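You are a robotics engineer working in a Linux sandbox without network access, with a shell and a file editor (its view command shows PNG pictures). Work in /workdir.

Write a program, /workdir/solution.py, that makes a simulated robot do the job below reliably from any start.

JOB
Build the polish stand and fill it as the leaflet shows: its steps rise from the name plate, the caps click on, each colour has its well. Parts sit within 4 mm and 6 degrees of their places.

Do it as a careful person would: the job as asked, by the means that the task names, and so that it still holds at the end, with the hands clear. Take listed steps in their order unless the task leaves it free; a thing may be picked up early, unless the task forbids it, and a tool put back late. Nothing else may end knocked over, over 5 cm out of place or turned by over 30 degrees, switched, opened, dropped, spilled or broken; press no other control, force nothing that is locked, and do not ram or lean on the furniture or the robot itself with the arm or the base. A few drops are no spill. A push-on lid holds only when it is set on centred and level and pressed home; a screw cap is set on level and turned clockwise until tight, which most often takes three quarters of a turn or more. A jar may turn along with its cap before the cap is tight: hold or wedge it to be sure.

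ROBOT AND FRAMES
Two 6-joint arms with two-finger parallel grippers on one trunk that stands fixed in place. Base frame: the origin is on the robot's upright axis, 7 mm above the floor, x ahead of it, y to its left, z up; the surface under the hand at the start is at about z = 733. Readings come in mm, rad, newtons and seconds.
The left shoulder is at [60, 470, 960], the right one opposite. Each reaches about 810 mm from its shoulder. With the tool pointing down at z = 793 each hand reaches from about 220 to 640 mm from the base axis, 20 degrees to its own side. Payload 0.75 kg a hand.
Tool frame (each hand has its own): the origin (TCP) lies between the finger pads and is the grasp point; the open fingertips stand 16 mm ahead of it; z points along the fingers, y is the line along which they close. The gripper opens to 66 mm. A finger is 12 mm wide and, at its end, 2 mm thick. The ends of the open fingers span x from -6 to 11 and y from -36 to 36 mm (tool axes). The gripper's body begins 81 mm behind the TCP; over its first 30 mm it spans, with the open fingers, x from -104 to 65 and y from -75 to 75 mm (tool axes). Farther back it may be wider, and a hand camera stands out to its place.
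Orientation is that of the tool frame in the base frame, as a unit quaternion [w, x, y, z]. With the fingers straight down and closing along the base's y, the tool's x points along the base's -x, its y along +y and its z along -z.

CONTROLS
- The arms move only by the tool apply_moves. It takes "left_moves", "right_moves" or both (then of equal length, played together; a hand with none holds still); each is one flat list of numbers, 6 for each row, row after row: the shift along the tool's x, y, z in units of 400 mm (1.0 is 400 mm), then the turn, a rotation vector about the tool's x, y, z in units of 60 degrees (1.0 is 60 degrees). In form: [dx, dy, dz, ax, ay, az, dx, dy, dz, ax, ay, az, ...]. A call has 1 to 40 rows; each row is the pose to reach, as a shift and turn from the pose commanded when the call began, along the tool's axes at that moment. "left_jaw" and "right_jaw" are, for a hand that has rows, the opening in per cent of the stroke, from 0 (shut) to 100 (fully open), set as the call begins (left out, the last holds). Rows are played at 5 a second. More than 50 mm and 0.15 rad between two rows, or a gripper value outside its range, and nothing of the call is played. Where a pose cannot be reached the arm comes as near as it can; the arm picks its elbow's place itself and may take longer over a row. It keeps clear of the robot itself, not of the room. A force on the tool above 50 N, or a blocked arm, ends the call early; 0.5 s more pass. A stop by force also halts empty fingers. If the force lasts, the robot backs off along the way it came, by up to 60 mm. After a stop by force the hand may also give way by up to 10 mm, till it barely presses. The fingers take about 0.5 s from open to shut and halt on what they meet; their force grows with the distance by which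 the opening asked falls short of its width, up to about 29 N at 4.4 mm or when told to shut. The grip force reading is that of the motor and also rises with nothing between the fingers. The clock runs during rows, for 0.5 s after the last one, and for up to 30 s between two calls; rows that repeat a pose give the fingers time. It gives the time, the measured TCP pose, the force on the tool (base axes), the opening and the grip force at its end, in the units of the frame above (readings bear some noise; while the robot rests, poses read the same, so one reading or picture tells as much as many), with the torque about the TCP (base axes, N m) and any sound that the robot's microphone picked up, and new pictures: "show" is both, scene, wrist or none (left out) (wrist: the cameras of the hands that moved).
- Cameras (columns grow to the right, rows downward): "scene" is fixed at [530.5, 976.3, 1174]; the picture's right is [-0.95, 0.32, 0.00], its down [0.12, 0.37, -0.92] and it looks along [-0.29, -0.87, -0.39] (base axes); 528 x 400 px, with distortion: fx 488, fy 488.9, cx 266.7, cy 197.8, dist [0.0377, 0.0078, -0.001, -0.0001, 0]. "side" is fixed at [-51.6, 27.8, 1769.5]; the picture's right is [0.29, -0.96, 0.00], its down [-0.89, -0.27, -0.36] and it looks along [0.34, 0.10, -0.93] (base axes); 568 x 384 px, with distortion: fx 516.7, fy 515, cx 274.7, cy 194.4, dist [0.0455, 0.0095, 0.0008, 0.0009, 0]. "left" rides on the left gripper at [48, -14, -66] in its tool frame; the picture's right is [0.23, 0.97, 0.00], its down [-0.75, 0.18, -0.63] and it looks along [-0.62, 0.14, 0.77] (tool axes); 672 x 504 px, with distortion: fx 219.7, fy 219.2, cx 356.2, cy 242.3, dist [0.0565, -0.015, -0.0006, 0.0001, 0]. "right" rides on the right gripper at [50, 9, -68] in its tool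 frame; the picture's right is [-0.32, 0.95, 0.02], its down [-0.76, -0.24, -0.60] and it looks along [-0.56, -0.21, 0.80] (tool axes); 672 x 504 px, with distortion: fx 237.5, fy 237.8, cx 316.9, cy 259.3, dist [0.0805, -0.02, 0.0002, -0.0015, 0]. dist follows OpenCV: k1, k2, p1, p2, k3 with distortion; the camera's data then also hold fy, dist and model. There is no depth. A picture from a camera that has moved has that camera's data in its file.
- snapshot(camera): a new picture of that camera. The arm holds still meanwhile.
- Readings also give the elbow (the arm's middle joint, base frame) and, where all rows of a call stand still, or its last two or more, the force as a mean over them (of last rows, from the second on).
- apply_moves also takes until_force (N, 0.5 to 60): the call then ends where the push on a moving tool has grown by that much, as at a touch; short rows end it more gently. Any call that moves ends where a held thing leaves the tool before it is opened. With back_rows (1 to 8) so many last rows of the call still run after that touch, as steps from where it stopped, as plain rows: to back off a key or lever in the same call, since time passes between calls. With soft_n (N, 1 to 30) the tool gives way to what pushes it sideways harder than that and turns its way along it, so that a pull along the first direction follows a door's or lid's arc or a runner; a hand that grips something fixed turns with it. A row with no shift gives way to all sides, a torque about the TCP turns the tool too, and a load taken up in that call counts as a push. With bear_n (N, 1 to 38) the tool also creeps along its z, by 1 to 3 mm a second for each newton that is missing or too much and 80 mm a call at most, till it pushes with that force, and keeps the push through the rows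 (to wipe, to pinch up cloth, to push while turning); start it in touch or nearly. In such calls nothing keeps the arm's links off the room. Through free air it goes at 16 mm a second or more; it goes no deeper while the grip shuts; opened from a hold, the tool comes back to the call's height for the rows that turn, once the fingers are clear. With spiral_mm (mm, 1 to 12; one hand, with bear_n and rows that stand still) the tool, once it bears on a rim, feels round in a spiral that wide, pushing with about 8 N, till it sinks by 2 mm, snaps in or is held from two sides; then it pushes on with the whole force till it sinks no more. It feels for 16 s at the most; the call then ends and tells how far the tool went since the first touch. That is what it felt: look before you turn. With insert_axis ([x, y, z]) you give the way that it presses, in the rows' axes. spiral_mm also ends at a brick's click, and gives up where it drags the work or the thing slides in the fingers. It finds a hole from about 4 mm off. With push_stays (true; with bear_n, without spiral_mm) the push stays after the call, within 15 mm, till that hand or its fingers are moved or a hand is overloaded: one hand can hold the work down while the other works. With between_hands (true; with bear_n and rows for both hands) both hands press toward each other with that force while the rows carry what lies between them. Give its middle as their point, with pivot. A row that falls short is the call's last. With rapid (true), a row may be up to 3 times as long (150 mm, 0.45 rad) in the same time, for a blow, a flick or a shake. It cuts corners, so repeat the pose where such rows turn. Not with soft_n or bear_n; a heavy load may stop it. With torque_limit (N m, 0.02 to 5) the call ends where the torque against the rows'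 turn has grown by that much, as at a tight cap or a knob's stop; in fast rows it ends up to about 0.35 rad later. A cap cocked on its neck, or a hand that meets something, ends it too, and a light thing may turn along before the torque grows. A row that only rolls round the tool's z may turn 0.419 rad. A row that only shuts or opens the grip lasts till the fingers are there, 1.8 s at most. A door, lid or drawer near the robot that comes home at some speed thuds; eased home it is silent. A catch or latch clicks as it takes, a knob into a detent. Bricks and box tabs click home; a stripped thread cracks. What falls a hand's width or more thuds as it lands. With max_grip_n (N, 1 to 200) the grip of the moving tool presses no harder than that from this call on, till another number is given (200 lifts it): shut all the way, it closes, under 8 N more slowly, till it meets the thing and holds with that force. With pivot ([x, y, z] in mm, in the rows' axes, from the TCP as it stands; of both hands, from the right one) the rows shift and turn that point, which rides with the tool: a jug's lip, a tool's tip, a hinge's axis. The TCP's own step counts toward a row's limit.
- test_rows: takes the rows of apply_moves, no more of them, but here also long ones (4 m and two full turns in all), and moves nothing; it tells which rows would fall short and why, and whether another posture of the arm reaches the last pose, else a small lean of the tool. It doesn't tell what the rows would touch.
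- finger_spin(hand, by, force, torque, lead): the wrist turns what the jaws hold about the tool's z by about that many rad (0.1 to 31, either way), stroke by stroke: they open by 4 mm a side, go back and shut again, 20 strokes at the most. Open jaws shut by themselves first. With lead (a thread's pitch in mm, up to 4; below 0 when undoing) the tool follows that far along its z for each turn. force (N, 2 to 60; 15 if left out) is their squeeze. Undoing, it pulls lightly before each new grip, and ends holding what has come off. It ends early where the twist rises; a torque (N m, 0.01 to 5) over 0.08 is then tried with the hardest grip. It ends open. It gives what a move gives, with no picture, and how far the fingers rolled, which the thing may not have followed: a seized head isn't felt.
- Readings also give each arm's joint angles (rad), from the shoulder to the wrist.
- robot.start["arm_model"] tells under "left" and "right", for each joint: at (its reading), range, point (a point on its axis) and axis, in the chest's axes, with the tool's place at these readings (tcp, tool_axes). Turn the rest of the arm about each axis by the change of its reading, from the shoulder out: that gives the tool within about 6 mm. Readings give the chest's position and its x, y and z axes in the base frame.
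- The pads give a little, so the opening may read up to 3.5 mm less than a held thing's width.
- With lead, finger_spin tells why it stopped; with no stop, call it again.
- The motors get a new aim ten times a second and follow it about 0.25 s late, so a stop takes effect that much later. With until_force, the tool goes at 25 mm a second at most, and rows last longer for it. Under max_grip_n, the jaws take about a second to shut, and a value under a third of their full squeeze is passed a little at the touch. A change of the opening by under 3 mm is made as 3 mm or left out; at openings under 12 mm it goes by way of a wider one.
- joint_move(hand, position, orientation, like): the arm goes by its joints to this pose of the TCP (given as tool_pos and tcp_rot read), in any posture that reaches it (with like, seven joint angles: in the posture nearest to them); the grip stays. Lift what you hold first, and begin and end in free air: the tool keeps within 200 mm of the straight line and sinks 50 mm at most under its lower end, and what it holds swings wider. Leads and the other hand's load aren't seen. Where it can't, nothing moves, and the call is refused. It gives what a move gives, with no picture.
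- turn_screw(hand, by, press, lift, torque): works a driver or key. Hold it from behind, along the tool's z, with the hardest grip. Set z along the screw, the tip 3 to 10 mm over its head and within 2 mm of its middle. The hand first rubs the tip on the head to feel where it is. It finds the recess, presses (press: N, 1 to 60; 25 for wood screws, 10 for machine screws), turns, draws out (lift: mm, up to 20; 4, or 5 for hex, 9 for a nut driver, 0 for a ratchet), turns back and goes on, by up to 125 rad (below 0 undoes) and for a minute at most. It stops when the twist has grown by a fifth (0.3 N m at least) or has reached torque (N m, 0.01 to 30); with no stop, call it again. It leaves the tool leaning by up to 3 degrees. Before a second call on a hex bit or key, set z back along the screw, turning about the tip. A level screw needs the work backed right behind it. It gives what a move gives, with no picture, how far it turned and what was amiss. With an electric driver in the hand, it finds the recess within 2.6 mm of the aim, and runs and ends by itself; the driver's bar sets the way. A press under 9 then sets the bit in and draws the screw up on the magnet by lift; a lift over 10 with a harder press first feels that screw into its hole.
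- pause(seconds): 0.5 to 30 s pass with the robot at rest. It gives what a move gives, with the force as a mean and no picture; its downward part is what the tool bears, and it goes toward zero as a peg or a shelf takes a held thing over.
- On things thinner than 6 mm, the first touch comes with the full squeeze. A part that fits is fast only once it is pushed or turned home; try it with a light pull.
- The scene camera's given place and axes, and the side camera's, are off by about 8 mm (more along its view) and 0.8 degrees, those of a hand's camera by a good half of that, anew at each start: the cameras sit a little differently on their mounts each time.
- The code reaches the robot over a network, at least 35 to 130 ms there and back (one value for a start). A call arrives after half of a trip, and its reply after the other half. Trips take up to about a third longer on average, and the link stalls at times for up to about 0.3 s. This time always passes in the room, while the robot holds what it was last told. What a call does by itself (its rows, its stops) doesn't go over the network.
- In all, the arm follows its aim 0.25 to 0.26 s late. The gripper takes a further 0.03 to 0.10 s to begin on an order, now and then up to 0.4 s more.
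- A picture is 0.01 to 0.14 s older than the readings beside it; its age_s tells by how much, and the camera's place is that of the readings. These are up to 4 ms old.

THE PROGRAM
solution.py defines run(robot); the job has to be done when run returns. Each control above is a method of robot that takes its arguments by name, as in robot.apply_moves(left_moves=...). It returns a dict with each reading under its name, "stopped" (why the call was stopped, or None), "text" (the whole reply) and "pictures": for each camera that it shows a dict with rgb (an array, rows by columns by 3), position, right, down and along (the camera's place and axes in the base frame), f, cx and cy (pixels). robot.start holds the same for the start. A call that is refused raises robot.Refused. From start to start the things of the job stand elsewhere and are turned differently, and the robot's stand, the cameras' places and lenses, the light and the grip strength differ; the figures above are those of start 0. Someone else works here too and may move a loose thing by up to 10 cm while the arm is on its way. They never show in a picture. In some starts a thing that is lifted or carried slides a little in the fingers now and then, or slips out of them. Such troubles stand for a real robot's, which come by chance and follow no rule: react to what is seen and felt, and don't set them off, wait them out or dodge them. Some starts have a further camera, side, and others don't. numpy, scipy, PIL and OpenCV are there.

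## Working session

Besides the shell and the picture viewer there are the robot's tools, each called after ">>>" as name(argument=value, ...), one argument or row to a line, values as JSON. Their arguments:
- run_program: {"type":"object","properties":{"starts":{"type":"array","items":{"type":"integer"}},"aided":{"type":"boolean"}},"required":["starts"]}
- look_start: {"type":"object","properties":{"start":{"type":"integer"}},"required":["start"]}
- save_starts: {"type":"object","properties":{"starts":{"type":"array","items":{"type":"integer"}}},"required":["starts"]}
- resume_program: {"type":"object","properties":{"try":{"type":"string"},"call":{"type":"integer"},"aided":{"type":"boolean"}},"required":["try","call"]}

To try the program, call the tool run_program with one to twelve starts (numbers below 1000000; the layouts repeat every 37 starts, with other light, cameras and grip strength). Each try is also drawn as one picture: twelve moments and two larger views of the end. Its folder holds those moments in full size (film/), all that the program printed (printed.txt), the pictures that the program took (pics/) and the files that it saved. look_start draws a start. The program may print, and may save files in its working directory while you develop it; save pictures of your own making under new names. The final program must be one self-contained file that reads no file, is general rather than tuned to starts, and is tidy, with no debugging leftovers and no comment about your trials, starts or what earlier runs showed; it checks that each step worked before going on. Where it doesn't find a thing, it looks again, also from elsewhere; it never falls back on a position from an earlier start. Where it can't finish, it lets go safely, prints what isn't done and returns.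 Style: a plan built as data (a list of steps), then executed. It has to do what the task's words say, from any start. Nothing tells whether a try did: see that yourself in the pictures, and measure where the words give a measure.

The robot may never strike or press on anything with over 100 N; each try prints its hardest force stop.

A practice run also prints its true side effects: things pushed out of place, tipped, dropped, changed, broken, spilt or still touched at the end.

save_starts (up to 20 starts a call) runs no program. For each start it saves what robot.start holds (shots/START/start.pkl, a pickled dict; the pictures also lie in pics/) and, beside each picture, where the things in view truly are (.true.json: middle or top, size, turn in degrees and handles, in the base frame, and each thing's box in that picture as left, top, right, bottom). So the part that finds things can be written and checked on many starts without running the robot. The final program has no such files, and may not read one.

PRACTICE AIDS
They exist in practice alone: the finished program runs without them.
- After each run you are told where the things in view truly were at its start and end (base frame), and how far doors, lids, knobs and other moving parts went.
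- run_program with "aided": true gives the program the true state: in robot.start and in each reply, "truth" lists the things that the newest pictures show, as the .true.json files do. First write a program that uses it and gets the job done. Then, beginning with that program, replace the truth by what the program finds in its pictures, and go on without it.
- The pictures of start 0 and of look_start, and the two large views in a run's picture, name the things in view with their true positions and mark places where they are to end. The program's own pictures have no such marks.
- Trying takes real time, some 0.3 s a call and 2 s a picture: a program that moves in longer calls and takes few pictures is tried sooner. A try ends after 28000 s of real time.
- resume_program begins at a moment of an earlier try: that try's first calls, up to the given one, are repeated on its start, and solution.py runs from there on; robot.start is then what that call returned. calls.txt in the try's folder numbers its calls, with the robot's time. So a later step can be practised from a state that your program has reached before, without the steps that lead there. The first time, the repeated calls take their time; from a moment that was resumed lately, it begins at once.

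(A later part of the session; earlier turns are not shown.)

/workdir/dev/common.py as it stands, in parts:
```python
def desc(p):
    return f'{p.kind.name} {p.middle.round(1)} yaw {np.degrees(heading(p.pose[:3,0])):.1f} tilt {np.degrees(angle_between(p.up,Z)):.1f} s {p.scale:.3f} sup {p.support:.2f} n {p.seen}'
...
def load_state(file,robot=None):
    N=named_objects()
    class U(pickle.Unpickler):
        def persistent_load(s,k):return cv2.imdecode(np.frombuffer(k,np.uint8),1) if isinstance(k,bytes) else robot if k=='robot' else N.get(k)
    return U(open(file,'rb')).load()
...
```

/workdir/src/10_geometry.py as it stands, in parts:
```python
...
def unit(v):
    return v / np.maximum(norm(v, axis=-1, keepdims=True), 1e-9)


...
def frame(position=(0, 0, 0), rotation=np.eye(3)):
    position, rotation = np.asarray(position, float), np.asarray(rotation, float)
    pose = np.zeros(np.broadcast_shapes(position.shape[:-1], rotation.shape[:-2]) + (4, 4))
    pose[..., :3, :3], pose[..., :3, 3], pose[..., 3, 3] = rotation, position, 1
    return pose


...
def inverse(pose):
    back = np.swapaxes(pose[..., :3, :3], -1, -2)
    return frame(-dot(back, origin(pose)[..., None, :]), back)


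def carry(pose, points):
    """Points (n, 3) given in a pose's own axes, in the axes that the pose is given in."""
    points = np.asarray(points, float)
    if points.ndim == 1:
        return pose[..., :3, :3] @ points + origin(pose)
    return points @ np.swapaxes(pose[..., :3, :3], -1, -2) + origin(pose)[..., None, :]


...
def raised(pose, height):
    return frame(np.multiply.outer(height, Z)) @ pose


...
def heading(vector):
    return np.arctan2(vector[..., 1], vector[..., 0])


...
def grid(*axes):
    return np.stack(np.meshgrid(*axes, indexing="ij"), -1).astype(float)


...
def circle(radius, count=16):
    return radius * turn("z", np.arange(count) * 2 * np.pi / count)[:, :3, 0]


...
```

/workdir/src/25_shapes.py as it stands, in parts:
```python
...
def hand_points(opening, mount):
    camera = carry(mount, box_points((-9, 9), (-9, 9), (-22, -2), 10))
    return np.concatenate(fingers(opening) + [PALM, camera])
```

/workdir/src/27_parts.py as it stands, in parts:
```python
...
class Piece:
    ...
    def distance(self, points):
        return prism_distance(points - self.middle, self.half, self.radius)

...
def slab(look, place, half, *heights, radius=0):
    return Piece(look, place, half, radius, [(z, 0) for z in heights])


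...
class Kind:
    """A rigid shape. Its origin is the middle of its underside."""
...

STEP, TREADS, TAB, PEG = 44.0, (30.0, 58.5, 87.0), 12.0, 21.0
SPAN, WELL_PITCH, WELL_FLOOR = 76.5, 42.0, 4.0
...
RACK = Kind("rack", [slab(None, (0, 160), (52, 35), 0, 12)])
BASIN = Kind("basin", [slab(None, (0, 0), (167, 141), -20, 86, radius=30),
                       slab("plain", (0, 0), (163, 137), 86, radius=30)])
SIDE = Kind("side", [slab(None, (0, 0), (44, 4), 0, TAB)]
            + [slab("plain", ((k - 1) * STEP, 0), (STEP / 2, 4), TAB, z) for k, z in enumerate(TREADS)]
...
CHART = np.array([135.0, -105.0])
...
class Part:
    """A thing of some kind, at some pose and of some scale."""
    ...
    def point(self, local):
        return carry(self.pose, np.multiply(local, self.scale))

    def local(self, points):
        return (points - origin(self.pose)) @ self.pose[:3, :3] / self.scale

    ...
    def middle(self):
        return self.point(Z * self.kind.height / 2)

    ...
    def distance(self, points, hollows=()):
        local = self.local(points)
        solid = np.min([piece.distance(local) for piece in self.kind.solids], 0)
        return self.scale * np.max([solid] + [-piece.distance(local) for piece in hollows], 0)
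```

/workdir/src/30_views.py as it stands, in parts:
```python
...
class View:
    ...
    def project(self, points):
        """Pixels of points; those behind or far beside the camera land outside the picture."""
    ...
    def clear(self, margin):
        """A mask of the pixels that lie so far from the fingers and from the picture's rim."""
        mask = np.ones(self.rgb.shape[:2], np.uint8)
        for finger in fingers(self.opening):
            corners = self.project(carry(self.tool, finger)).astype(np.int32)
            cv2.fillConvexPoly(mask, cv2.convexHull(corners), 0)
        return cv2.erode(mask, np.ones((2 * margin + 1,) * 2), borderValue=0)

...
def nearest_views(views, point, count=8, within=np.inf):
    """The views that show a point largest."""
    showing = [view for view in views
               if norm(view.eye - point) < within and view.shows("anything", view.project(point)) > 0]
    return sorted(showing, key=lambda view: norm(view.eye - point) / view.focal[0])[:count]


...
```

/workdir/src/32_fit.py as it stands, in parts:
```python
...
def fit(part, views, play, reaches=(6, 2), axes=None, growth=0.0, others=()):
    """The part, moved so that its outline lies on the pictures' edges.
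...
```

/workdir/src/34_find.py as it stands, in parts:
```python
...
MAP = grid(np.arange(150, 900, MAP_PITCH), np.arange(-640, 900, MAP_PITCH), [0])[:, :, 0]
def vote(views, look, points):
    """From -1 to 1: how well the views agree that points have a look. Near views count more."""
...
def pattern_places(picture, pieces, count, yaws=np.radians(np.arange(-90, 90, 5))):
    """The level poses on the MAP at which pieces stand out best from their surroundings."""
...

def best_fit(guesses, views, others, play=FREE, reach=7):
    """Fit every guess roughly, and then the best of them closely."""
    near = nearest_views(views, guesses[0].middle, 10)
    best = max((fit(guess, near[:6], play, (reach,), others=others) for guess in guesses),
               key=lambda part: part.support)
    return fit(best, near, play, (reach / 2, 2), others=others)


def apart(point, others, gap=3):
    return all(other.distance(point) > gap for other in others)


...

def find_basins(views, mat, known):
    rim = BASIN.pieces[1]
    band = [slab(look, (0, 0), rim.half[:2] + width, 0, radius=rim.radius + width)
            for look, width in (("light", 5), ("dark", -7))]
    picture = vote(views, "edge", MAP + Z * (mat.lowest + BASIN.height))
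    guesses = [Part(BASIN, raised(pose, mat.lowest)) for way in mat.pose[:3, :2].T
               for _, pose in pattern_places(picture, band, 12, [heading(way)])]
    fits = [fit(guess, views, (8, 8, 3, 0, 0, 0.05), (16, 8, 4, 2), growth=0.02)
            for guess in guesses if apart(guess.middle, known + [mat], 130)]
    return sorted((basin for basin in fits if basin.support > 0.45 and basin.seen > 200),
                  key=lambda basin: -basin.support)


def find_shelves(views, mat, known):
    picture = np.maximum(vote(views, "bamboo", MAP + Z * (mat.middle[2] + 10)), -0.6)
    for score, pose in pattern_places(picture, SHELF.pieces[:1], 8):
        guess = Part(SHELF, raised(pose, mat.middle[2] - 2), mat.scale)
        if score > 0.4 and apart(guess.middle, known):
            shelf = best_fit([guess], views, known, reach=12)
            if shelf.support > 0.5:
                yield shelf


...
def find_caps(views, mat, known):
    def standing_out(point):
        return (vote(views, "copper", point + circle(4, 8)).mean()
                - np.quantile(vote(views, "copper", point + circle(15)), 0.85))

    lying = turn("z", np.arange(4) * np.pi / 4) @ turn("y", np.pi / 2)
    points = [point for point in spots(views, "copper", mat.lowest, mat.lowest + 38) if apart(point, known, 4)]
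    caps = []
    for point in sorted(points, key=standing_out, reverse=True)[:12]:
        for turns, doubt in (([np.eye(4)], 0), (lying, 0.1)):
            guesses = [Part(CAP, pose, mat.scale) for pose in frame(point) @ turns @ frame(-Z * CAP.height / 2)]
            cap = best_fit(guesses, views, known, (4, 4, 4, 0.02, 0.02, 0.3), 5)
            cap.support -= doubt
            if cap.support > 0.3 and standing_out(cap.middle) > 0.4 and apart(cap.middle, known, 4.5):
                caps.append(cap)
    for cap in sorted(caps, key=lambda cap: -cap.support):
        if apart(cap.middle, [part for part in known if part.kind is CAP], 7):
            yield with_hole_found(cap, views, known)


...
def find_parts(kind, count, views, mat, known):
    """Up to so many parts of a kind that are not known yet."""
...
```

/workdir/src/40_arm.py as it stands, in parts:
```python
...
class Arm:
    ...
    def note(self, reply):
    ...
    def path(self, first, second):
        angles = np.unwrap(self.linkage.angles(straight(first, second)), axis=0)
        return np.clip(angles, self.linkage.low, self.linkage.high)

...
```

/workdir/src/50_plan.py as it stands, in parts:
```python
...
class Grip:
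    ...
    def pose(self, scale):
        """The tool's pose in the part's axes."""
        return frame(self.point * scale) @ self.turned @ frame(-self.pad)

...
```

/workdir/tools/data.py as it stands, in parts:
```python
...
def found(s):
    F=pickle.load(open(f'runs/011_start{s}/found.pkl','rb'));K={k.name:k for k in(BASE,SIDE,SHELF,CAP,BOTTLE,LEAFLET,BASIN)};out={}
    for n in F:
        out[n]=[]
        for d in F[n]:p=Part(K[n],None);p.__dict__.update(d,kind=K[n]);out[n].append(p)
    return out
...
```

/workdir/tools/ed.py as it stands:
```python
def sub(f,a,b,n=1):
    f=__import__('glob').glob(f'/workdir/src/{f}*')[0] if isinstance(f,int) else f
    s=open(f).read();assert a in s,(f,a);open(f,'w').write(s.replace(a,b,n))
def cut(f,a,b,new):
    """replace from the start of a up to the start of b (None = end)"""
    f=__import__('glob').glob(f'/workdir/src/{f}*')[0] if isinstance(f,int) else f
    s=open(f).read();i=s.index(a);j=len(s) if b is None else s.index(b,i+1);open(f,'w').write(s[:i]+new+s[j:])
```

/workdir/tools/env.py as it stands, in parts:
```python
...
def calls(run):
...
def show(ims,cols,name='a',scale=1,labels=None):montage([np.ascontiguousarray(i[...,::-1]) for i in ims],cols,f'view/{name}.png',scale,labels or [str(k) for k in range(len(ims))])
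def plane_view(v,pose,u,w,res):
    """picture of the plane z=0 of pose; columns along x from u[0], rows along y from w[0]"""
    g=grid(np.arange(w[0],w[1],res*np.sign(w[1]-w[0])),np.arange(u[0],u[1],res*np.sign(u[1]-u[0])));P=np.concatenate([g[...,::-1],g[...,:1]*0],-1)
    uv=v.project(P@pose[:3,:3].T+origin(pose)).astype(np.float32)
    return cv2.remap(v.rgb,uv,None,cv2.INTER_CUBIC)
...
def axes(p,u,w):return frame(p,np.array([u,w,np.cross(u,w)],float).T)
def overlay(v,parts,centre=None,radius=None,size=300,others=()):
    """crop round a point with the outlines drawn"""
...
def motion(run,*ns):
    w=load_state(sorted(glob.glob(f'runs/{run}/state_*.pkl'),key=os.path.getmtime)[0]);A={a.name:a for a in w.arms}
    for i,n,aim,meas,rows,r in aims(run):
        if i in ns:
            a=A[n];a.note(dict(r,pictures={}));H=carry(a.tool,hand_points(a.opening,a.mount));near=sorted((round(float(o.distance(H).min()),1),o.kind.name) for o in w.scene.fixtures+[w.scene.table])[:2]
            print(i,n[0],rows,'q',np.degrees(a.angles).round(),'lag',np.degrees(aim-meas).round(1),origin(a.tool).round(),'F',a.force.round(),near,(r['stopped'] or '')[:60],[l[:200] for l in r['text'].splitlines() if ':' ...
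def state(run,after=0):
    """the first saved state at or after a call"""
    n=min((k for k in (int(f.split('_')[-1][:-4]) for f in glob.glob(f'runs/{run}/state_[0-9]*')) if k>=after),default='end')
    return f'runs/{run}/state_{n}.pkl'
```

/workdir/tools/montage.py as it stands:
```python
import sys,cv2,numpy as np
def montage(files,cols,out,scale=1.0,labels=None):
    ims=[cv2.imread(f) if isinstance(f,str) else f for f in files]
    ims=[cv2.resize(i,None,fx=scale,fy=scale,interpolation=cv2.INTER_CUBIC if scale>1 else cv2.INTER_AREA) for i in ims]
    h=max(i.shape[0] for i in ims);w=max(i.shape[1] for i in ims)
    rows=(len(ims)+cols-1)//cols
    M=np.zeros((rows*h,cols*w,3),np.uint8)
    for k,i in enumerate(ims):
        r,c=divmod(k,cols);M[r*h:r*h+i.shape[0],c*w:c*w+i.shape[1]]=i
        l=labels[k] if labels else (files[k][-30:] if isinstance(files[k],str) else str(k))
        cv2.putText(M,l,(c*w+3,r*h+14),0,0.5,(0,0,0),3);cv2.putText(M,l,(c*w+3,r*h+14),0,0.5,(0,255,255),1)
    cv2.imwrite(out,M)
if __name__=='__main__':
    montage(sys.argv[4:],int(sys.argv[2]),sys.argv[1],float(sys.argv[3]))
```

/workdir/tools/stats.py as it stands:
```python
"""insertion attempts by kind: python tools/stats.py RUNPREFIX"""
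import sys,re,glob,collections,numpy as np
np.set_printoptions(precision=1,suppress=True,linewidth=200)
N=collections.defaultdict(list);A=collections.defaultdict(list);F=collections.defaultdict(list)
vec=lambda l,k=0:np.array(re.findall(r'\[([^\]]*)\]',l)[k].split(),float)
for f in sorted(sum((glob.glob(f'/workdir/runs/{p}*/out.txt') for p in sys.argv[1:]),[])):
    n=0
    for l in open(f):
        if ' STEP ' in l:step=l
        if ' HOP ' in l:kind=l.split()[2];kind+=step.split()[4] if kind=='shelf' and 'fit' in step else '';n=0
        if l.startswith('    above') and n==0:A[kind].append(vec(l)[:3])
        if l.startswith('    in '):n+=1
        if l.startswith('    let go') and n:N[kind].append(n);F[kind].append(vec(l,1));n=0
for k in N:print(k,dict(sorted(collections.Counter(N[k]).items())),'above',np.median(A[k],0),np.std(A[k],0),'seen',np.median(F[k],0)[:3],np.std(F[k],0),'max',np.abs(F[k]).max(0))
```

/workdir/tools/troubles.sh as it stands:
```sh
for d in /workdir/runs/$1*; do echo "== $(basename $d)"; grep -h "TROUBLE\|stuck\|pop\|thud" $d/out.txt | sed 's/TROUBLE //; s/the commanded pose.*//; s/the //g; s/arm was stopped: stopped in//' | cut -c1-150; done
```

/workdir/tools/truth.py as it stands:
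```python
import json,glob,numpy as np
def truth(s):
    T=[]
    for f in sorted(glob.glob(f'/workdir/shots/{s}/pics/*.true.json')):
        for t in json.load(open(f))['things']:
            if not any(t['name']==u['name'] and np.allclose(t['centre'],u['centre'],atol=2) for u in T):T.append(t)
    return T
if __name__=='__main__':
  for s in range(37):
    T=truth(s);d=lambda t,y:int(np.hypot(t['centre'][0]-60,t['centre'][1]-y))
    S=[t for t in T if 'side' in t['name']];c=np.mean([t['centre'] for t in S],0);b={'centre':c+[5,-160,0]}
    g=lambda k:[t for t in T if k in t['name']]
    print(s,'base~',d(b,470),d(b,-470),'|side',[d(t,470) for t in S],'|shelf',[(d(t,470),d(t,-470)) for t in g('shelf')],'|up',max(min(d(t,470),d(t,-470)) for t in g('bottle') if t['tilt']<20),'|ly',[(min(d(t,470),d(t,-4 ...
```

```bash
cd /workdir && sh tools/troubles.sh 019 && python tools/stats.py 019
```

```text
== 019_start0
239 put on left cap of top shelf: left arm stopped in row 4 (left hand): force on tool passed its limit at 50 N (readings are from after stop); 
243 find parts: left arm fell short
247 find parts: left arm fell short
251 find parts: left arm fell short
255 find parts: left arm fell short
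259 find parts: left arm fell short
263 find parts: left arm fell short
== 019_start10
== 019_start11
   stuck cap [554.9 130.2 742.6] yaw 10.2 tilt 0.4 s 0.987 sup 0.65 n 117
== 019_start14
   stuck bottle [644.9 -69.9 749.7] yaw -16.8 tilt 92.3 s 0.997 sup 0.73 n 425
   stuck bottle [658.9  49.9 749.8] yaw 93.0 tilt 89.8 s 0.997 sup 0.87 n 366
270 put on left cap of top shelf: there is no way to get it there
276 put on left cap of top shelf: there is no way to get it there
282 put on left cap of top shelf: there is no way to get it there
288 put on left cap of top shelf: there is no way to get it there
294 put on left cap of top shelf: there is no way to get it there
300 put on left cap of top shelf: there is no way to get it there
== 019_start16
312 put on left cap of top shelf: cap does not go in
== 019_start3
108 fit bottom shelf: shelf does not sit right
223 click on right cap of middle shelf: left arm stopped in row 4 (left hand): force on tool passed its limit at 50 N (readings are from after stop); 
257 put on right cap of top shelf: stand is not where it was
303 put on right cap of top shelf: cap does not go in
348 put on right cap of top shelf: cap does not go in
391 put on right cap of top shelf: cap does not go in
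434 put on right cap of top shelf: cap does not go in
477 put on right cap of top shelf: cap does not go in
== 019_start4
== 019_start7
69 lay parts out: bottle did not stay where it was put
125 fit right side: left arm fell short
168 fit left side: side does not sit right
side {1: 16, 2: 1} above [-0.7 -0.1 13.5] [1.1 0.9 0.6] seen [-1.   0.3 -0.8] [2.7 1.1 1.3 0.3 1.3 0.5] max [12.1  2.2  3.9  0.7  5.   0.9]
shelfbottom {1: 8} above [-1.   0.3 22.8] [0.8 0.6 0.7] seen [-1.   0.5 -0.5] [0.7 1.4 0.5 0.2 0.3 0.2] max [2.2 2.6 1.3 0.5 0.6 0.3]
shelfmiddle {1: 8} above [-1.4  0.5 22.4] [0.5 0.8 0.8] seen [-0.8 -0.1  0. ] [0.5 0.8 0.6 0.2 0.3 0.1] max [1.3 1.2 1.  0.5 0.6 0.2]
shelftop {1: 8} above [-1.6  0.2 21.6] [0.7 0.6 1. ] seen [-0.1  0.2  0.6] [0.6 0.9 0.5 0.1 0.3 0.2] max [1.3 1.6 1.3 0.2 0.5 0.3]
cap {1: 44, 5: 6} above [-0.1  0.2  9.6] [2.1 1.2 4. ] seen [0.  0.3 1.5] [2.1 1.5 1.3 0.9 1.  0.3] max [7.5 6.3 3.1 2.6 2.1 0.8]
bottle {1: 45} above [-0.4 -0.5  9.6] [0.8 1.1 1.8] seen [ 0.5  0.4 -0.1] [1.  0.8 0.6 0.7 1.1 0.6] max [2.4 2.1 1.4 2.4 2.7 1.3]
```

```bash
cd /workdir && cat > tools/colours.py <<'E'
"""chart beside the finished stand, both drawn from above with the top row up"""
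from env import *
ims=[];lab=[]
for d in sorted(glob.glob(f'runs/{sys.argv[1]}*')):
    if not os.path.exists(d+'/state_end.pkl'):continue
    f=sorted(glob.glob(d+'/state_[0-9]*'),key=os.path.getmtime)[-1];w=load_state(f);S=w.scene
    if len(S.seated)<20:continue
    ch=S.leaflet.pose@frame(np.r_[CHART,0])
    a=plane_view(w.chart_view[0],ch,(-62,62),(50,-50),.5)
    v=min(w.last_views,key=lambda v:unit(S.base.local(v.eye))[0])
    c=S.base.point(75*Z);n=unit(v.eye-c);u=unit(np.cross(Z,n))
    b=plane_view(v,axes(c,u,np.cross(n,u)),(-112,112),(90,-90),.9)
    ims.append(np.hstack([a[:200,:248],b[:200,:248]]));lab.append(d[5:])
show(ims,3,labels=lab)
E
./py tools/colours.py 019
```

```text
(no output)
```

View /workdir/view/a.png

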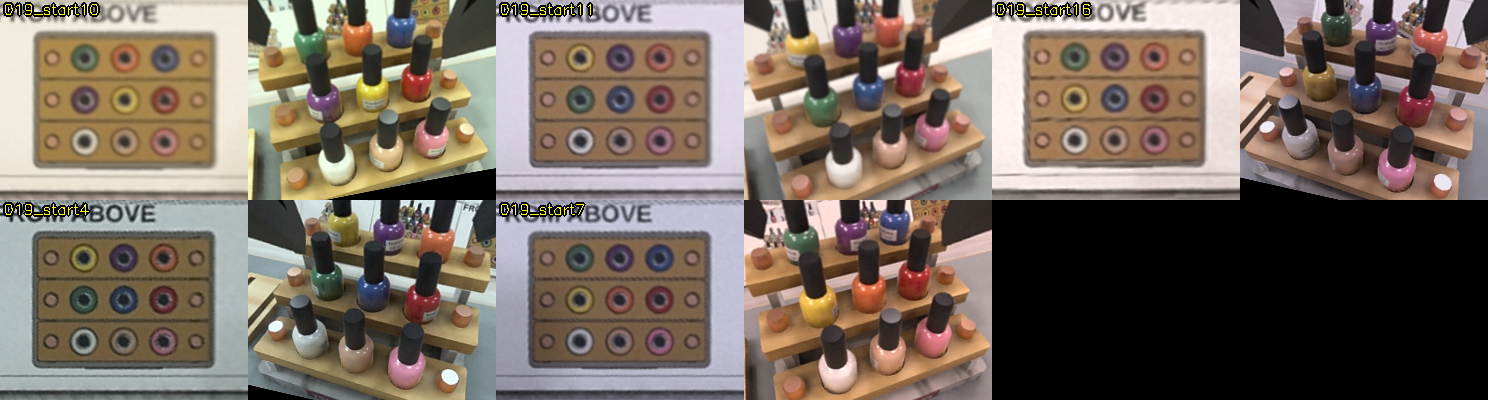

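```bash
cd /workdir && cat tools/log.py; python tools/log.py 019_start0 232 250 | cut -c1-330; ./py - <<'E'
from env import *
motion('019_start0',*range(234,248))
C=calls('019_start0');print(C[243][2]['text'][:900]);print(C[242][0],C[241][0],C[243][0])
E
```

```text
"""compact view of a run's log: python tools/log.py RUN [from to]"""
import sys,re
L=open(f'/workdir/runs/{sys.argv[1]}/out.txt').read().splitlines();a,b=(list(map(int,sys.argv[2:4]))+[0,10**6][len(sys.argv)-2:])[:2];n=0;out=''
for l in L:
    m=re.match(r'(\d+) ',l)
    if m:n=int(m[1])
    if not a<=n<=b or l.startswith('not done'):continue
    l=re.sub(r' +',' ',l).replace('[ ','[').replace('-0.0 ','0 ').replace(' 0.0 ',' 0 ');l=re.sub(r'(?<![\d])0\.(\d)',r'.\1',l)
    out+=('\n' if m or not l.startswith(' ') else ';')+l
print(out)

232 press left [.0 0 -1.0] [-.9 .5 .5 0 .1 -.1]; push 8 [-.4 .6 -.6] [-1.1 .8 12.3]; HEARD snap; push 13 [-.4 .4 -1.6] [-5.9 6.4 15.0]
236 STEP put on the left cap of the top shelf cpu 31
236 HOP cap [198.9 512.6 738.3] yaw -9.1 tilt .4 s 1.002 sup .82 n 87 1.4 l g[0 0 6] w15 t30>30 [393 239 846]; refit cap [-2.4 1.4 -.4 .1 .1 .4] .63 21; refit cap [1.5 -1.6 0 0 .0 .1] .57 25; [] 17.577140915446517
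239 TROUBLE put on the left cap of the top shelf: the left arm stopped in row 4 (left hand): the force on the tool passed its limit at 50 N (the readings are from after the stop); the commanded pose is now the measured one
239 STEP find the parts cpu 31; ["left hand out of reach, approached as far as the arm can: row 21 (row 21: the arm would meet the robot's body; short by 3.0 mm and .052 rad)"] 23.142384001784393
243 TROUBLE find the parts: the left arm fell short
243 STEP find the parts cpu 32; ["left hand out of reach, approached as far as the arm can: row 21 (row 21: the arm would meet the robot's body; short by 4.0 mm and .052 rad)"] 23.45426441131382
247 TROUBLE find the parts: the left arm fell short
247 STEP find the parts cpu 32; ["left hand out of reach, approached as far as the arm can: row 22 (row 22: the arm would meet the robot's body; short by 12.0 mm and .175 rad)"] 23.082437247469212
234 l 4 q [-48.  36.  71.  -3.  73.  -2.] lag [-0.   1.2  0.1  0.1  0.2 -0.2] [395.  83. 874.] F [-6.  6. 15.] [(101.5, 'base'), (126.4, 'table')]  ["left joints allow a turn about the tool's z of: [2.967, -2.967]"]
235 l 1 q [-48.  36.  71.  -3.  73.  -2.] lag [ 0.1 -1.3 -0.4 -0.1  0.1  0.1] [395.  82. 875.] F [ 10. -12.   3.] [(101.7, 'base'), (126.6, 'table')]  ["left joints allow a turn about the tool's z of: [2.967, -2.967]"]
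236 l 6 q [-48.  35.  70.  -3.  76.  -2.] lag [-0.1 -1.8 -1.5  0.1  0.7 -0. ] [394.  84. 895.] F [ 2. -2. -8.] [(121.9, 'base'), (145.7, 'leaflet')]  ["left joints allow a turn about the tool's z of: [2.967, -2.967]"]
237 l 18 q [ 19.  15. 141.  -4.  54.  -4.] lag [ 0.3 -0.9  0.1 -0.1 -0.3  0.2] [211. 516. 788.] F [ 9.  3. -7.] [(9.7, 'trunk'), (33.9, 'basin')]  ["left joints allow a turn about the tool's z of: [3.142, -2.967]"]
238 l 5 q [ 20.  18. 141.  -4.  49.  -4.] lag [ 0.2  1.8  0.2  0.2  0.4 -0.1] [216. 520. 770.] F [-7. -4. 34.] [(15.6, 'trunk'), (22.5, 'table')]  ["left joints allow a turn about the tool's z of: [3.142, -2.967]"]
239 l 4 q [ 19.  19. 140.  -4.  47.  -5.] lag [-0.   3.5  0.1 -0.2  0.4  0.8] [230. 523. 764.] F [ 2.  0. -1.] [(15.5, 'basin'), (16.2, 'table')] stopped in row 4 (left hand): the force on the tool passed i ["left joints allow a turn about the tool's z of: [3.142, -2.967]", 'stopped in row 4 (left hand): the force on the tool passed its limit at 50 N (the readings are from after the stop); the commanded pose is now the measured one']
240 l 0 q [ 19.  19. 140.  -4.  47.  -5.] lag [ 0.  -0.7 -0.3  0.  -0.1  0. ] [230. 523. 764.] F [-7. -1.  1.] [(14.8, 'basin'), (16.3, 'table')]  []
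241 l 24 q [  25.    8.  125.   -6.   76. -142.] lag [ 0.1 -0.1 -0.7 -0.2 -0.  -0. ] [266. 551. 868.] F [-8. -3.  2.] [(75.2, 'basin'), (77.1, 'trunk')]  ["left joints allow a turn about the tool's z of: [5.411, -0.524]"]
242 l 6 q [  58.   -1.  138.  -19.   70. -116.] lag [ 0.5 -0.9  0.3 -0.3 -0.2  0.4] [201. 589. 870.] F [ 5.  9. -3.] [(27.8, 'trunk'), (106.1, 'table')]  ["left joints allow a turn about the tool's z of: [5.061, -1.047]"]
243 l 25 q [ -41.   -1.  139.   16.   81. -118.] lag [-14.6   2.6   3.1   5.4  -3.6   1. ] [208. 425. 888.] F [ 1. -1.  5.] [(29.5, 'trunk'), (122.6, 'table')]  ["left hand out of reach, approached as far as the arm can: row 21 (row 21: the arm would meet the robot's body; short by 3.0 mm and 0.052 rad)", "left joints allow a turn about the tool's z of: [2.094, 0.0]"]
244 l 0 q [ -41.   -1.  139.   16.   81. -118.] lag [-0.  -0.6 -0.4 -0.   0.1 -0. ] [208. 425. 888.] F [ 2. -2. -4.] [(29.6, 'trunk'), (122.5, 'table')]  []
245 l 15 q [  25.    8.  125.   -6.   76. -142.] lag [ 0.1 -0.1 -0.7  0.1  0.2 -0.4] [267. 551. 867.] F [-7. -5.  1.] [(74.3, 'basin'), (77.7, 'trunk')]  ["left joints allow a turn about the tool's z of: [5.411, -0.524]"]
246 l 6 q [  58.   -2.  138.  -19.   70. -115.] lag [ 0.  -0.9 -0.  -0.1  0.  -0.3] [200. 589. 869.] F [ 4.  8. -3.] [(26.9, 'trunk'), (105.3, 'table')]  ["left joints allow a turn about the tool's z of: [5.061, -1.047]"]
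247 l 25 q [ -40.   -1.  139.   16.   81. -118.] lag [-14.9   2.4   3.2   5.4  -3.6   0.9] [208. 425. 887.] F [ 1. -1.  5.] [(29.8, 'trunk'), (122.0, 'table')]  ["left hand out of reach, approached as far as the arm can: row 21 (row 21: the arm would meet the robot's body; short by 4.0 mm and 0.052 rad)", "left joints allow a turn about the tool's z of: [2.094, 0.0]"]
time_s: 576.6
left_tool_pos: [200.4, 422.6, 887.3]
left_tcp_rot: [0.062, -0.535, 0.768, 0.346]
left_force: [1.1, -1.1, 4.7]
left_torque: [0.17, 0.22, 0.13]
left_opening: 65.9
left_gripper_force: 0.0
left_joint angles: [0.707, -0.01, 0.0, 2.419, -0.283, 1.41, 2.066]
left_elbow: [103.0, 433.9, 1261.0]
left hand out of reach, approached as far as the arm can: row 21 (row 21: the arm would meet the robot's body; short by 3.0 mm and 0.052 rad)
right_tool_pos: [327.5, -472.2, 1061.8]
right_tcp_rot: [-0.002, -0.014, 1.0, 0.0]
right_force: [0.0, 0.5, -0.4]
right_torque: [-0.07, 0.04, -0.01]
right_opening: 65.9
right_gripper_force: 0.0
right_joint angles: [-0.007, -0.3, 0.0, 1.878, 0.0, 1.567, -0.037]
right_elbow: [28.0, -470.1, 1263.8]
left joints allow a turn about the tool's z of: [2.094, 0.0]
chest position: [0.2, 0.0, 960.2]
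chest axes: [[1.0, 0.0, 0.0], [0.0, 1.0, 0.0], [0.0, 0.0, 1.0]]
sto
apply_moves apply_moves apply_moves
```

View /workdir/runs/019_start0/film.png

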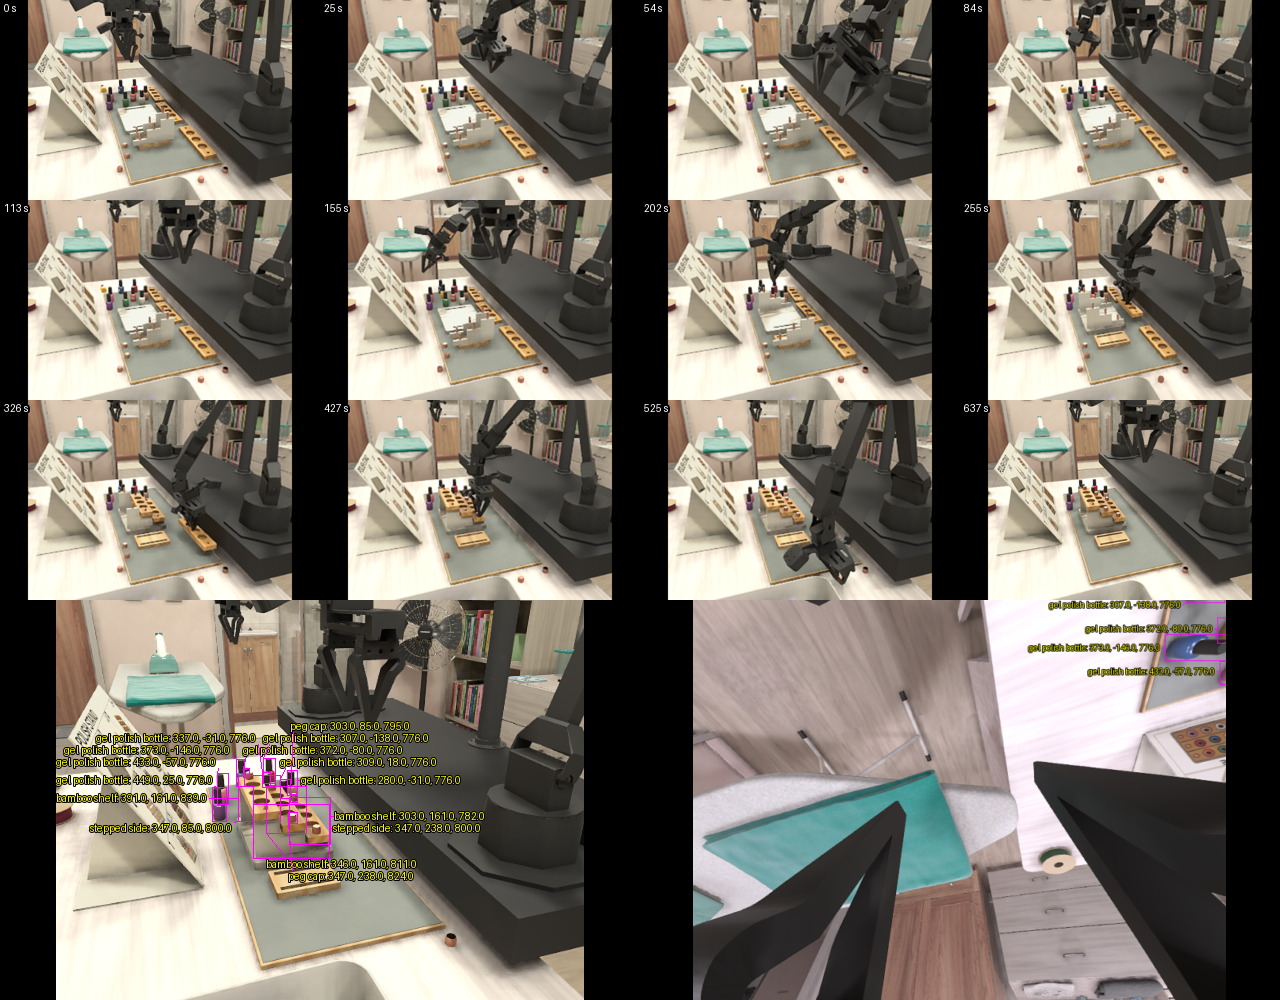

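```bash
cd /workdir && ls runs/019_start0/film; ./py - <<'E'
from env import *
w=load_state(state('019_start0',0));C=calls('019_start0')
b=[f for f in w.scene.fixtures if f.kind is BASIN][0];print(desc(b),b.point(b.kind.corners).min(0),b.point(b.kind.corners).max(0), w.scene.table.pose[2,3]-10)
V=nearest_views(w.last_views,b.point([-100,-130,86]),4)
a=w.arms[0];a.note(C[238][2]);v=a.view
H=carry(a.tool,hand_points(a.opening,a.mount));d=b.distance(H);k=d.argmin();print(d[k],H[k],hand_points(a.opening,a.mount)[k]);print(a.tool)
ims=[overlay(u,b,False,size=520) for u in V+[v]]
f=sorted(glob.glob('runs/019_start0/film/*'));im=cv2.imread(f[10])[...,::-1];print(im.shape,f[10])
ims.append(cv2.resize(im[-260:,-330:-70],(520,520),interpolation=cv2.INTER_CUBIC))
show(ims,3)
E
```

```text
00_0s.png
01_25s.png
02_54s.png
03_84s.png
04_113s.png
05_155s.png
06_202s.png
07_255s.png
08_326s.png
09_427s.png
10_525s.png
11_637s.png
basin [531.8 716.8 773.6] yaw -0.0 tilt 0.0 s 0.994 sup 0.64 n 481 [365.86 576.76 711.01] [697.67 856.89 816.38] 731.9378075210105
24.730365045143692 [346.55 594.08 829.87] [-104.   22. -122.]
[[ -0.83  -0.36  -0.43 215.56]
 [ -0.32   0.93  -0.16 520.33]
 [  0.46   0.    -0.89 769.98]
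 [  0.     0.     0.     1.  ]]
(400, 640, 3) runs/019_start0/film/10_525s.png
```

View /workdir/view/a.png

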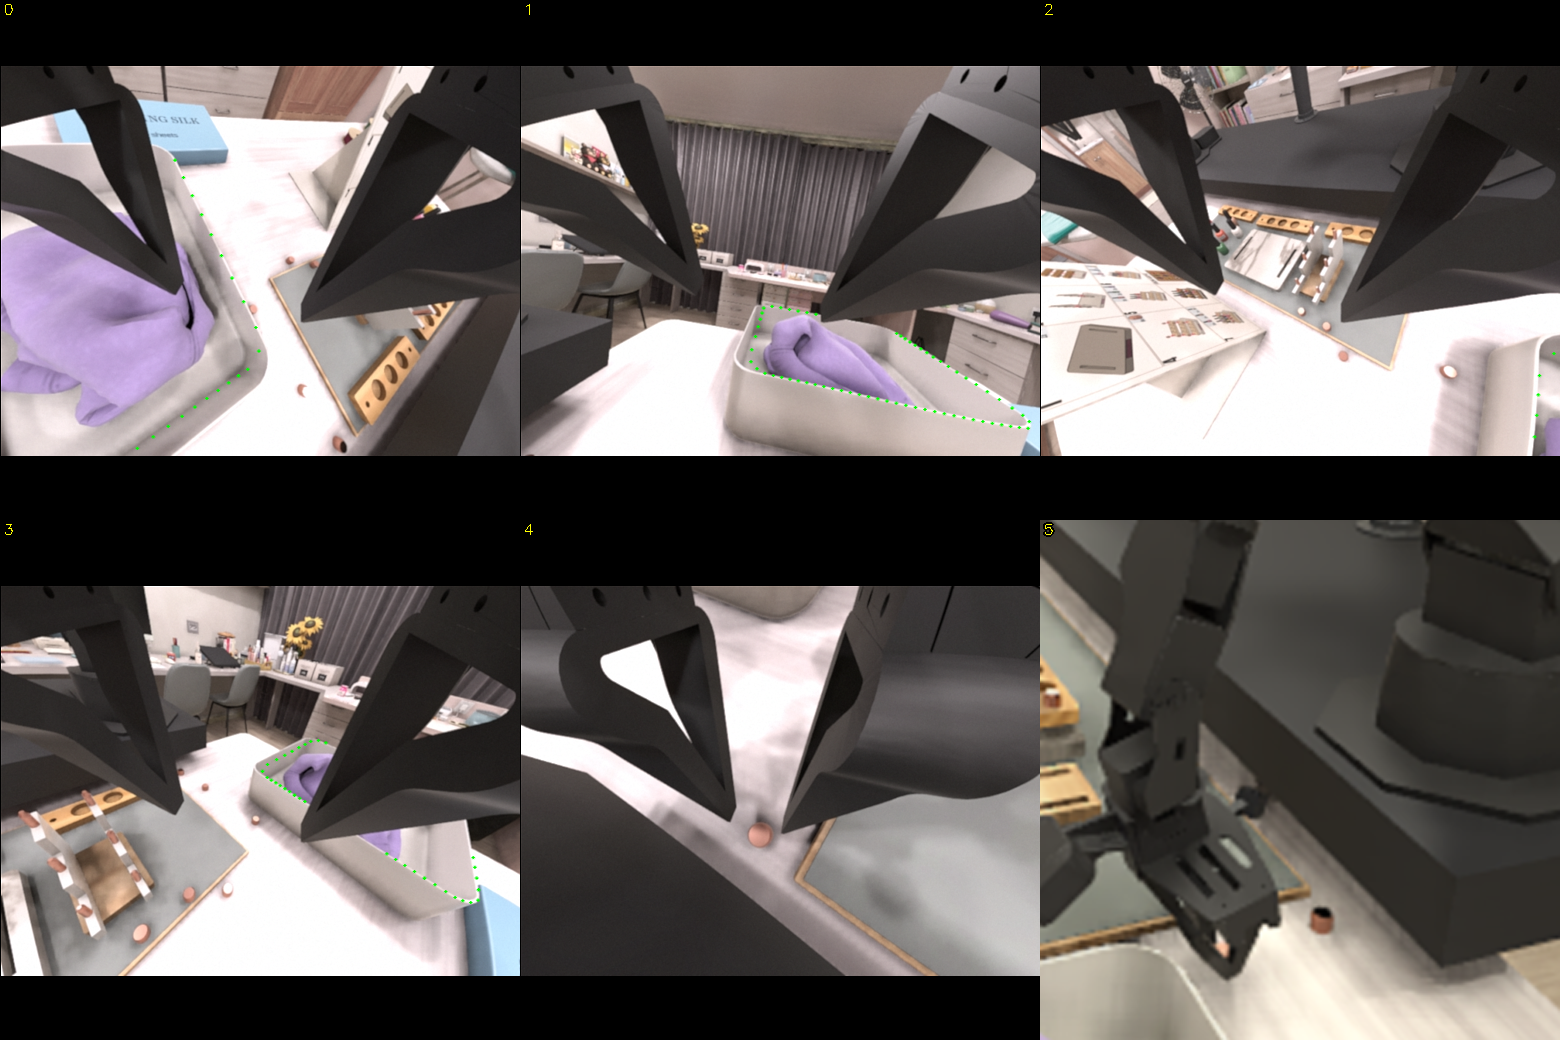

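```bash
cd /workdir && cat > /tmp/tub.py <<'E'
from data import *
ims=[];lab=[]
for d in sorted(glob.glob('runs/019*'))+['runs/018_start1','runs/018_start15']:
    w=load_state(state(d[5:],0));S=w.scene;V=w.last_views
    B=find_parts(BASIN,1,V,S.mat,[S.base])
    c=S.mat.pose@frame((170,555,0));c[2,3]=S.mat.lowest+86
    if B:print(d,S.mat.local(B[0].middle)*S.mat.scale,desc(B[0])[-45:],'%.3f'%S.mat.scale)
    g=carry(c,grid(np.arange(230,-230,-1.3),np.arange(200,-200,-1.3),[0])[:,:,0]);A=[]
    for v in V:
        uv=v.project(g).astype(np.float32);im=cv2.remap(v.rgb,uv,None,1).astype(np.float32);dd=unit(v.eye-g)
        ok=(cv2.remap(v.clear(4),uv,None,0)>0)&(dd[...,2]>.3);im[~ok]=np.nan;A.append(im)
    im=np.nan_to_num(np.nanmean(A,0)).astype(np.uint8)
    for b in B:
        q=carry(inverse(c),b.point(b.kind.pieces[1].corners))
        for x,y,_ in q:cv2.circle(im,(int((200-y)/1.3),int((230-x)/1.3)),1,(255,0,0),-1)
    ims.append(im);lab.append(d[5:])
show(ims,5,labels=lab)
E
./py /tmp/tub.py 2>&1 | grep -v Warn
```

```text
  im=np.nan_to_num(np.nanmean(A,0)).astype(np.uint8)
runs/019_start0 [182.44 557.44  30.36] 3.6] yaw -0.0 tilt 0.0 s 0.994 sup 0.64 n 481 1.002
runs/019_start10 [172.65 556.11  37.79] 9.8] yaw -5.6 tilt 0.0 s 0.945 sup 0.80 n 680 0.981
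runs/019_start11 [172.62 566.88  27.41] 2.1] yaw -0.6 tilt 0.0 s 1.037 sup 0.63 n 671 0.987
runs/019_start14 [181.   556.51  31.66] 3.6] yaw -3.1 tilt 0.0 s 1.007 sup 0.72 n 759 0.997
runs/019_start16 [171.82 566.83  40.29] 89.3] yaw 4.8 tilt 0.0 s 0.989 sup 0.69 n 687 1.020
runs/019_start3 [173.2  556.23  40.18] 92.5] yaw 1.5 tilt 0.0 s 0.951 sup 0.80 n 481 1.005
runs/019_start4 [170.89 617.94  23.12] 9. ] yaw 95.9 tilt 0.0 s 1.127 sup 0.61 n 558 1.007
runs/019_start7 [150.88 554.64  33.13] 3.6] yaw -6.3 tilt 0.0 s 0.934 sup 0.72 n 481 1.035
runs/018_start1 [194.24 556.52  30.89] 81.5] yaw 6.9 tilt 0.0 s 0.945 sup 0.68 n 576 1.003
runs/018_start15 [152.16 555.63  36.82] 9.7] yaw -3.6 tilt 0.0 s 0.964 sup 0.69 n 644 1.018
```

View /workdir/view/a.png

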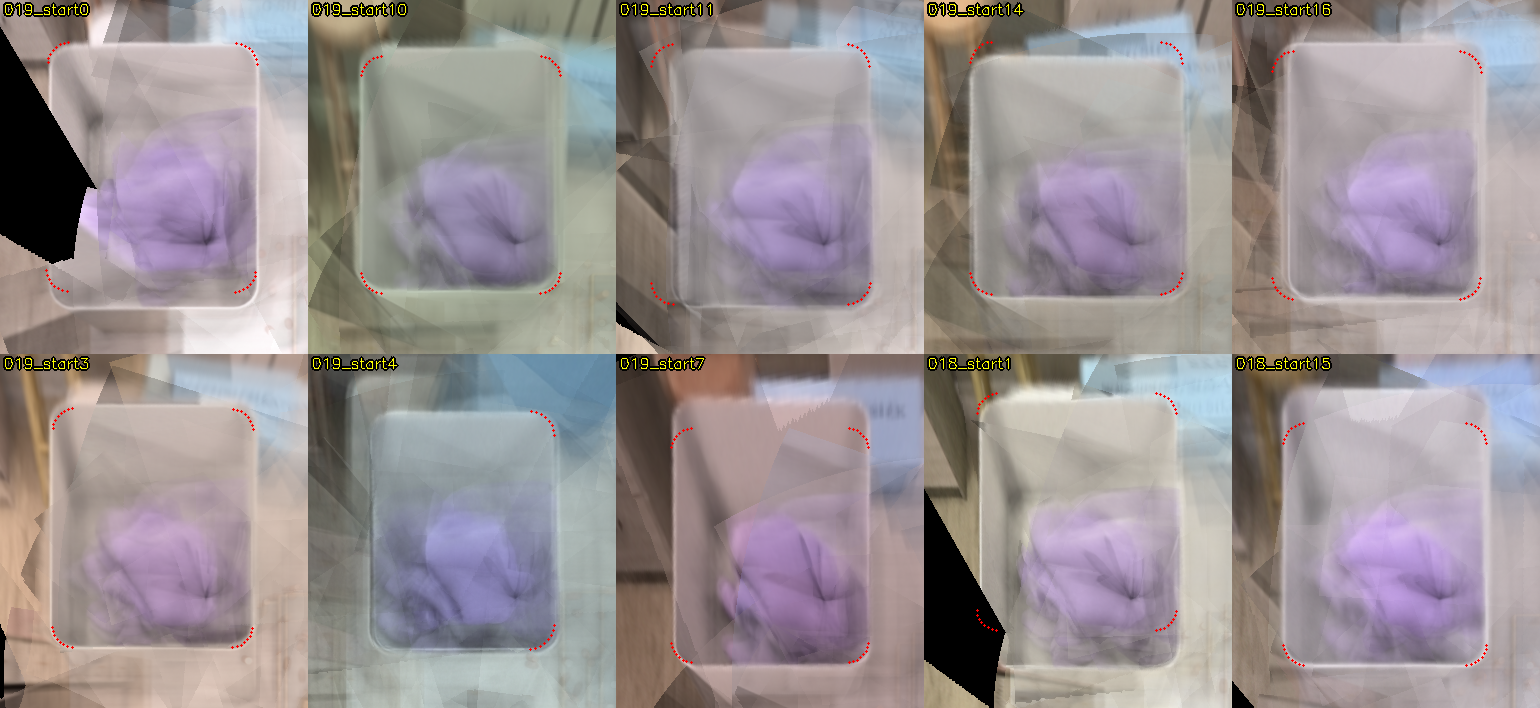

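```bash
cd /workdir && ./py - <<'E'
from ed import *
cut(27,'BASIN = Kind(','SIDE = Kind(','BASIN = basin_kind(np.zeros(2), np.array([167.0, 130.0]))\n')
sub(27,'STEP, TREADS,','''def basin_kind(place, half):
    return Kind("basin", [slab(None, place, half + 4, -20, 89, radius=30), slab("plain", place, half, 86, radius=30)])


STEP, TREADS,''')
cut(34,'def find_basins(','def find_shelves(','''def with_walls_found(basin, views):
    """Move each wall of a basin to where its rim shows best."""
    for way in np.array([(0, -1), (-1, 0), (1, 0), (0, 1)]):
        rim = basin.kind.pieces[1]
        kinds = [basin_kind(rim.middle[:2] + way * step, rim.half[:2] + abs(way) * step) for step in range(-24, 25, 6)]
        basin = max((fit(Part(kind, basin.pose), views, (4, 4, 2, 0, 0, 0.005), (8, 3), growth=0.01) for kind in kinds),
                    key=lambda found: found.support)
        rim = basin.kind.pieces[1]
        basin.kind, basin.scale = basin_kind(rim.middle[:2] * basin.scale, rim.half[:2] * basin.scale), 1.0
    return basin


def find_basins(views, mat, known):
    rim = BASIN.pieces[1]
    band = [slab(look, (0, 0), rim.half[:2] + width, 0, radius=rim.radius + width)
            for look, width in (("light", 5), ("dark", -7))]
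    picture = vote(views, "edge", MAP + Z * (mat.lowest + rim.middle[2]))
    guesses = [Part(BASIN, raised(pose, mat.lowest)) for way in mat.pose[:3, :2].T
               for _, pose in pattern_places(picture, band, 12, [heading(way)])]
    fits = [fit(guess, views, (8, 8, 3, 0, 0, 0.05), (16, 8, 4, 2), growth=0.01)
            for guess in guesses if apart(guess.middle, known + [mat], 130)]
    fits = [with_walls_found(basin, views) for basin in best_first(fits)[:2]]
    return [basin for basin in best_first(fits) if basin.support > 0.45 and basin.seen > 200]


''')
sub(34,'def best_fit(','''def best_first(parts):
    return sorted(parts, key=lambda part: -part.support)


def best_fit(''')
sub(34,'sorted(caps, key=lambda cap: -cap.support)','best_first(caps)')
E
sed -i 's/    B=find_parts/    t0=time.time();B=find_parts/; s/S.mat.local(B\[0\].middle)\*S.mat.scale/S.mat.local(B[0].point(B[0].kind.pieces[1].middle))*S.mat.scale,B[0].kind.pieces[1].half,"%.1fs"%(time.time()-t0)/' /tmp/tub.py; ./py /tmp/tub.py 2>&1 | grep -v Warn
```

```text
  im=np.nan_to_num(np.nanmean(A,0)).astype(np.uint8)
```

View /workdir/view/a.png

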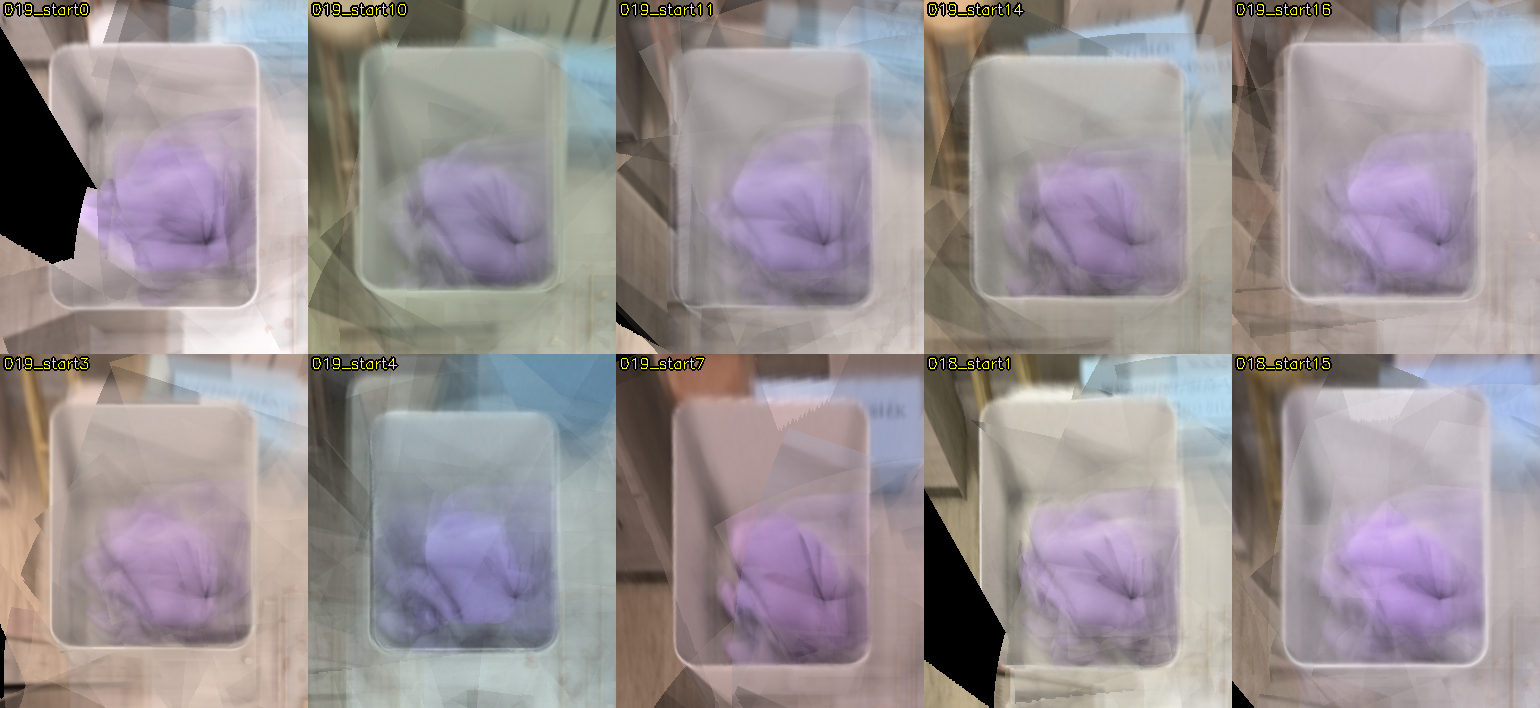

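```bash
cd /workdir && ./py - <<'E'
from ed import *
sub(27,'-20, 89,','-20, 86,')
cut(34,'        basin = max((fit(Part(kind','    return basin','''        basin = best_first(fit(Part(kind, basin.pose, basin.scale), views, (4, 4, 2, 0, 0, 0.005), (8, 3), growth=0.01)
                           for kind in kinds)[0]
''')
E
./py /tmp/tub.py 2>&1 | grep -v Warn
```

```text
  im=np.nan_to_num(np.nanmean(A,0)).astype(np.uint8)
runs/019_start0 [171.65 560.54  73.2 ] [167. 136.   0.] 4.9s 72.6] yaw 0.4 tilt 0.0 s 1.019 sup 0.74 n 475 1.002
runs/019_start10 [171.21 556.36  78.65] [167. 142.   0.] 5.4s 1.3] yaw -5.6 tilt 0.0 s 0.915 sup 0.78 n 681 0.981
runs/019_start11 [172.15 555.92  72.01] [167. 130.   0.] 4.8s 3.3] yaw -0.7 tilt 0.0 s 1.010 sup 0.73 n 679 0.987
runs/019_start14 [171.75 556.54  74.92] [137. 154.   0.] 5.5s 3.5] yaw 86.9 tilt 0.0 s 1.012 sup 0.83 n 754 0.997
runs/019_start16 [171.15 555.88  82.57] [167. 130.   0.] 5.2s 90.1] yaw 4.7 tilt 0.0 s 0.963 sup 0.88 n 710 1.020
runs/019_start3 [173.25 556.24  81.06] [155. 130.   0.] 4.1s 90.3] yaw 1.5 tilt 0.0 s 1.002 sup 0.79 n 479 1.005
runs/019_start4 [170.53 555.07  71.37] [167. 130.   0.] 5.1s 77.3] yaw 5.9 tilt 0.0 s 0.928 sup 0.89 n 614 1.007
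runs/019_start7 [170.68 554.76  73.46] [167. 124.   0.] 4.2s 9.5] yaw -6.4 tilt 0.0 s 1.031 sup 0.88 n 470 1.035
runs/018_start1 [172.78 555.79  71.2 ] [173. 124.   0.] 4.5s 77.6] yaw 7.1 tilt 0.0 s 1.033 sup 0.85 n 558 1.003
runs/018_start15 [171.65 555.24  78.4 ] [167. 124.   0.] 4.6s 5.7] yaw -3.5 tilt 0.0 s 1.059 sup 0.84 n 645 1.018
```

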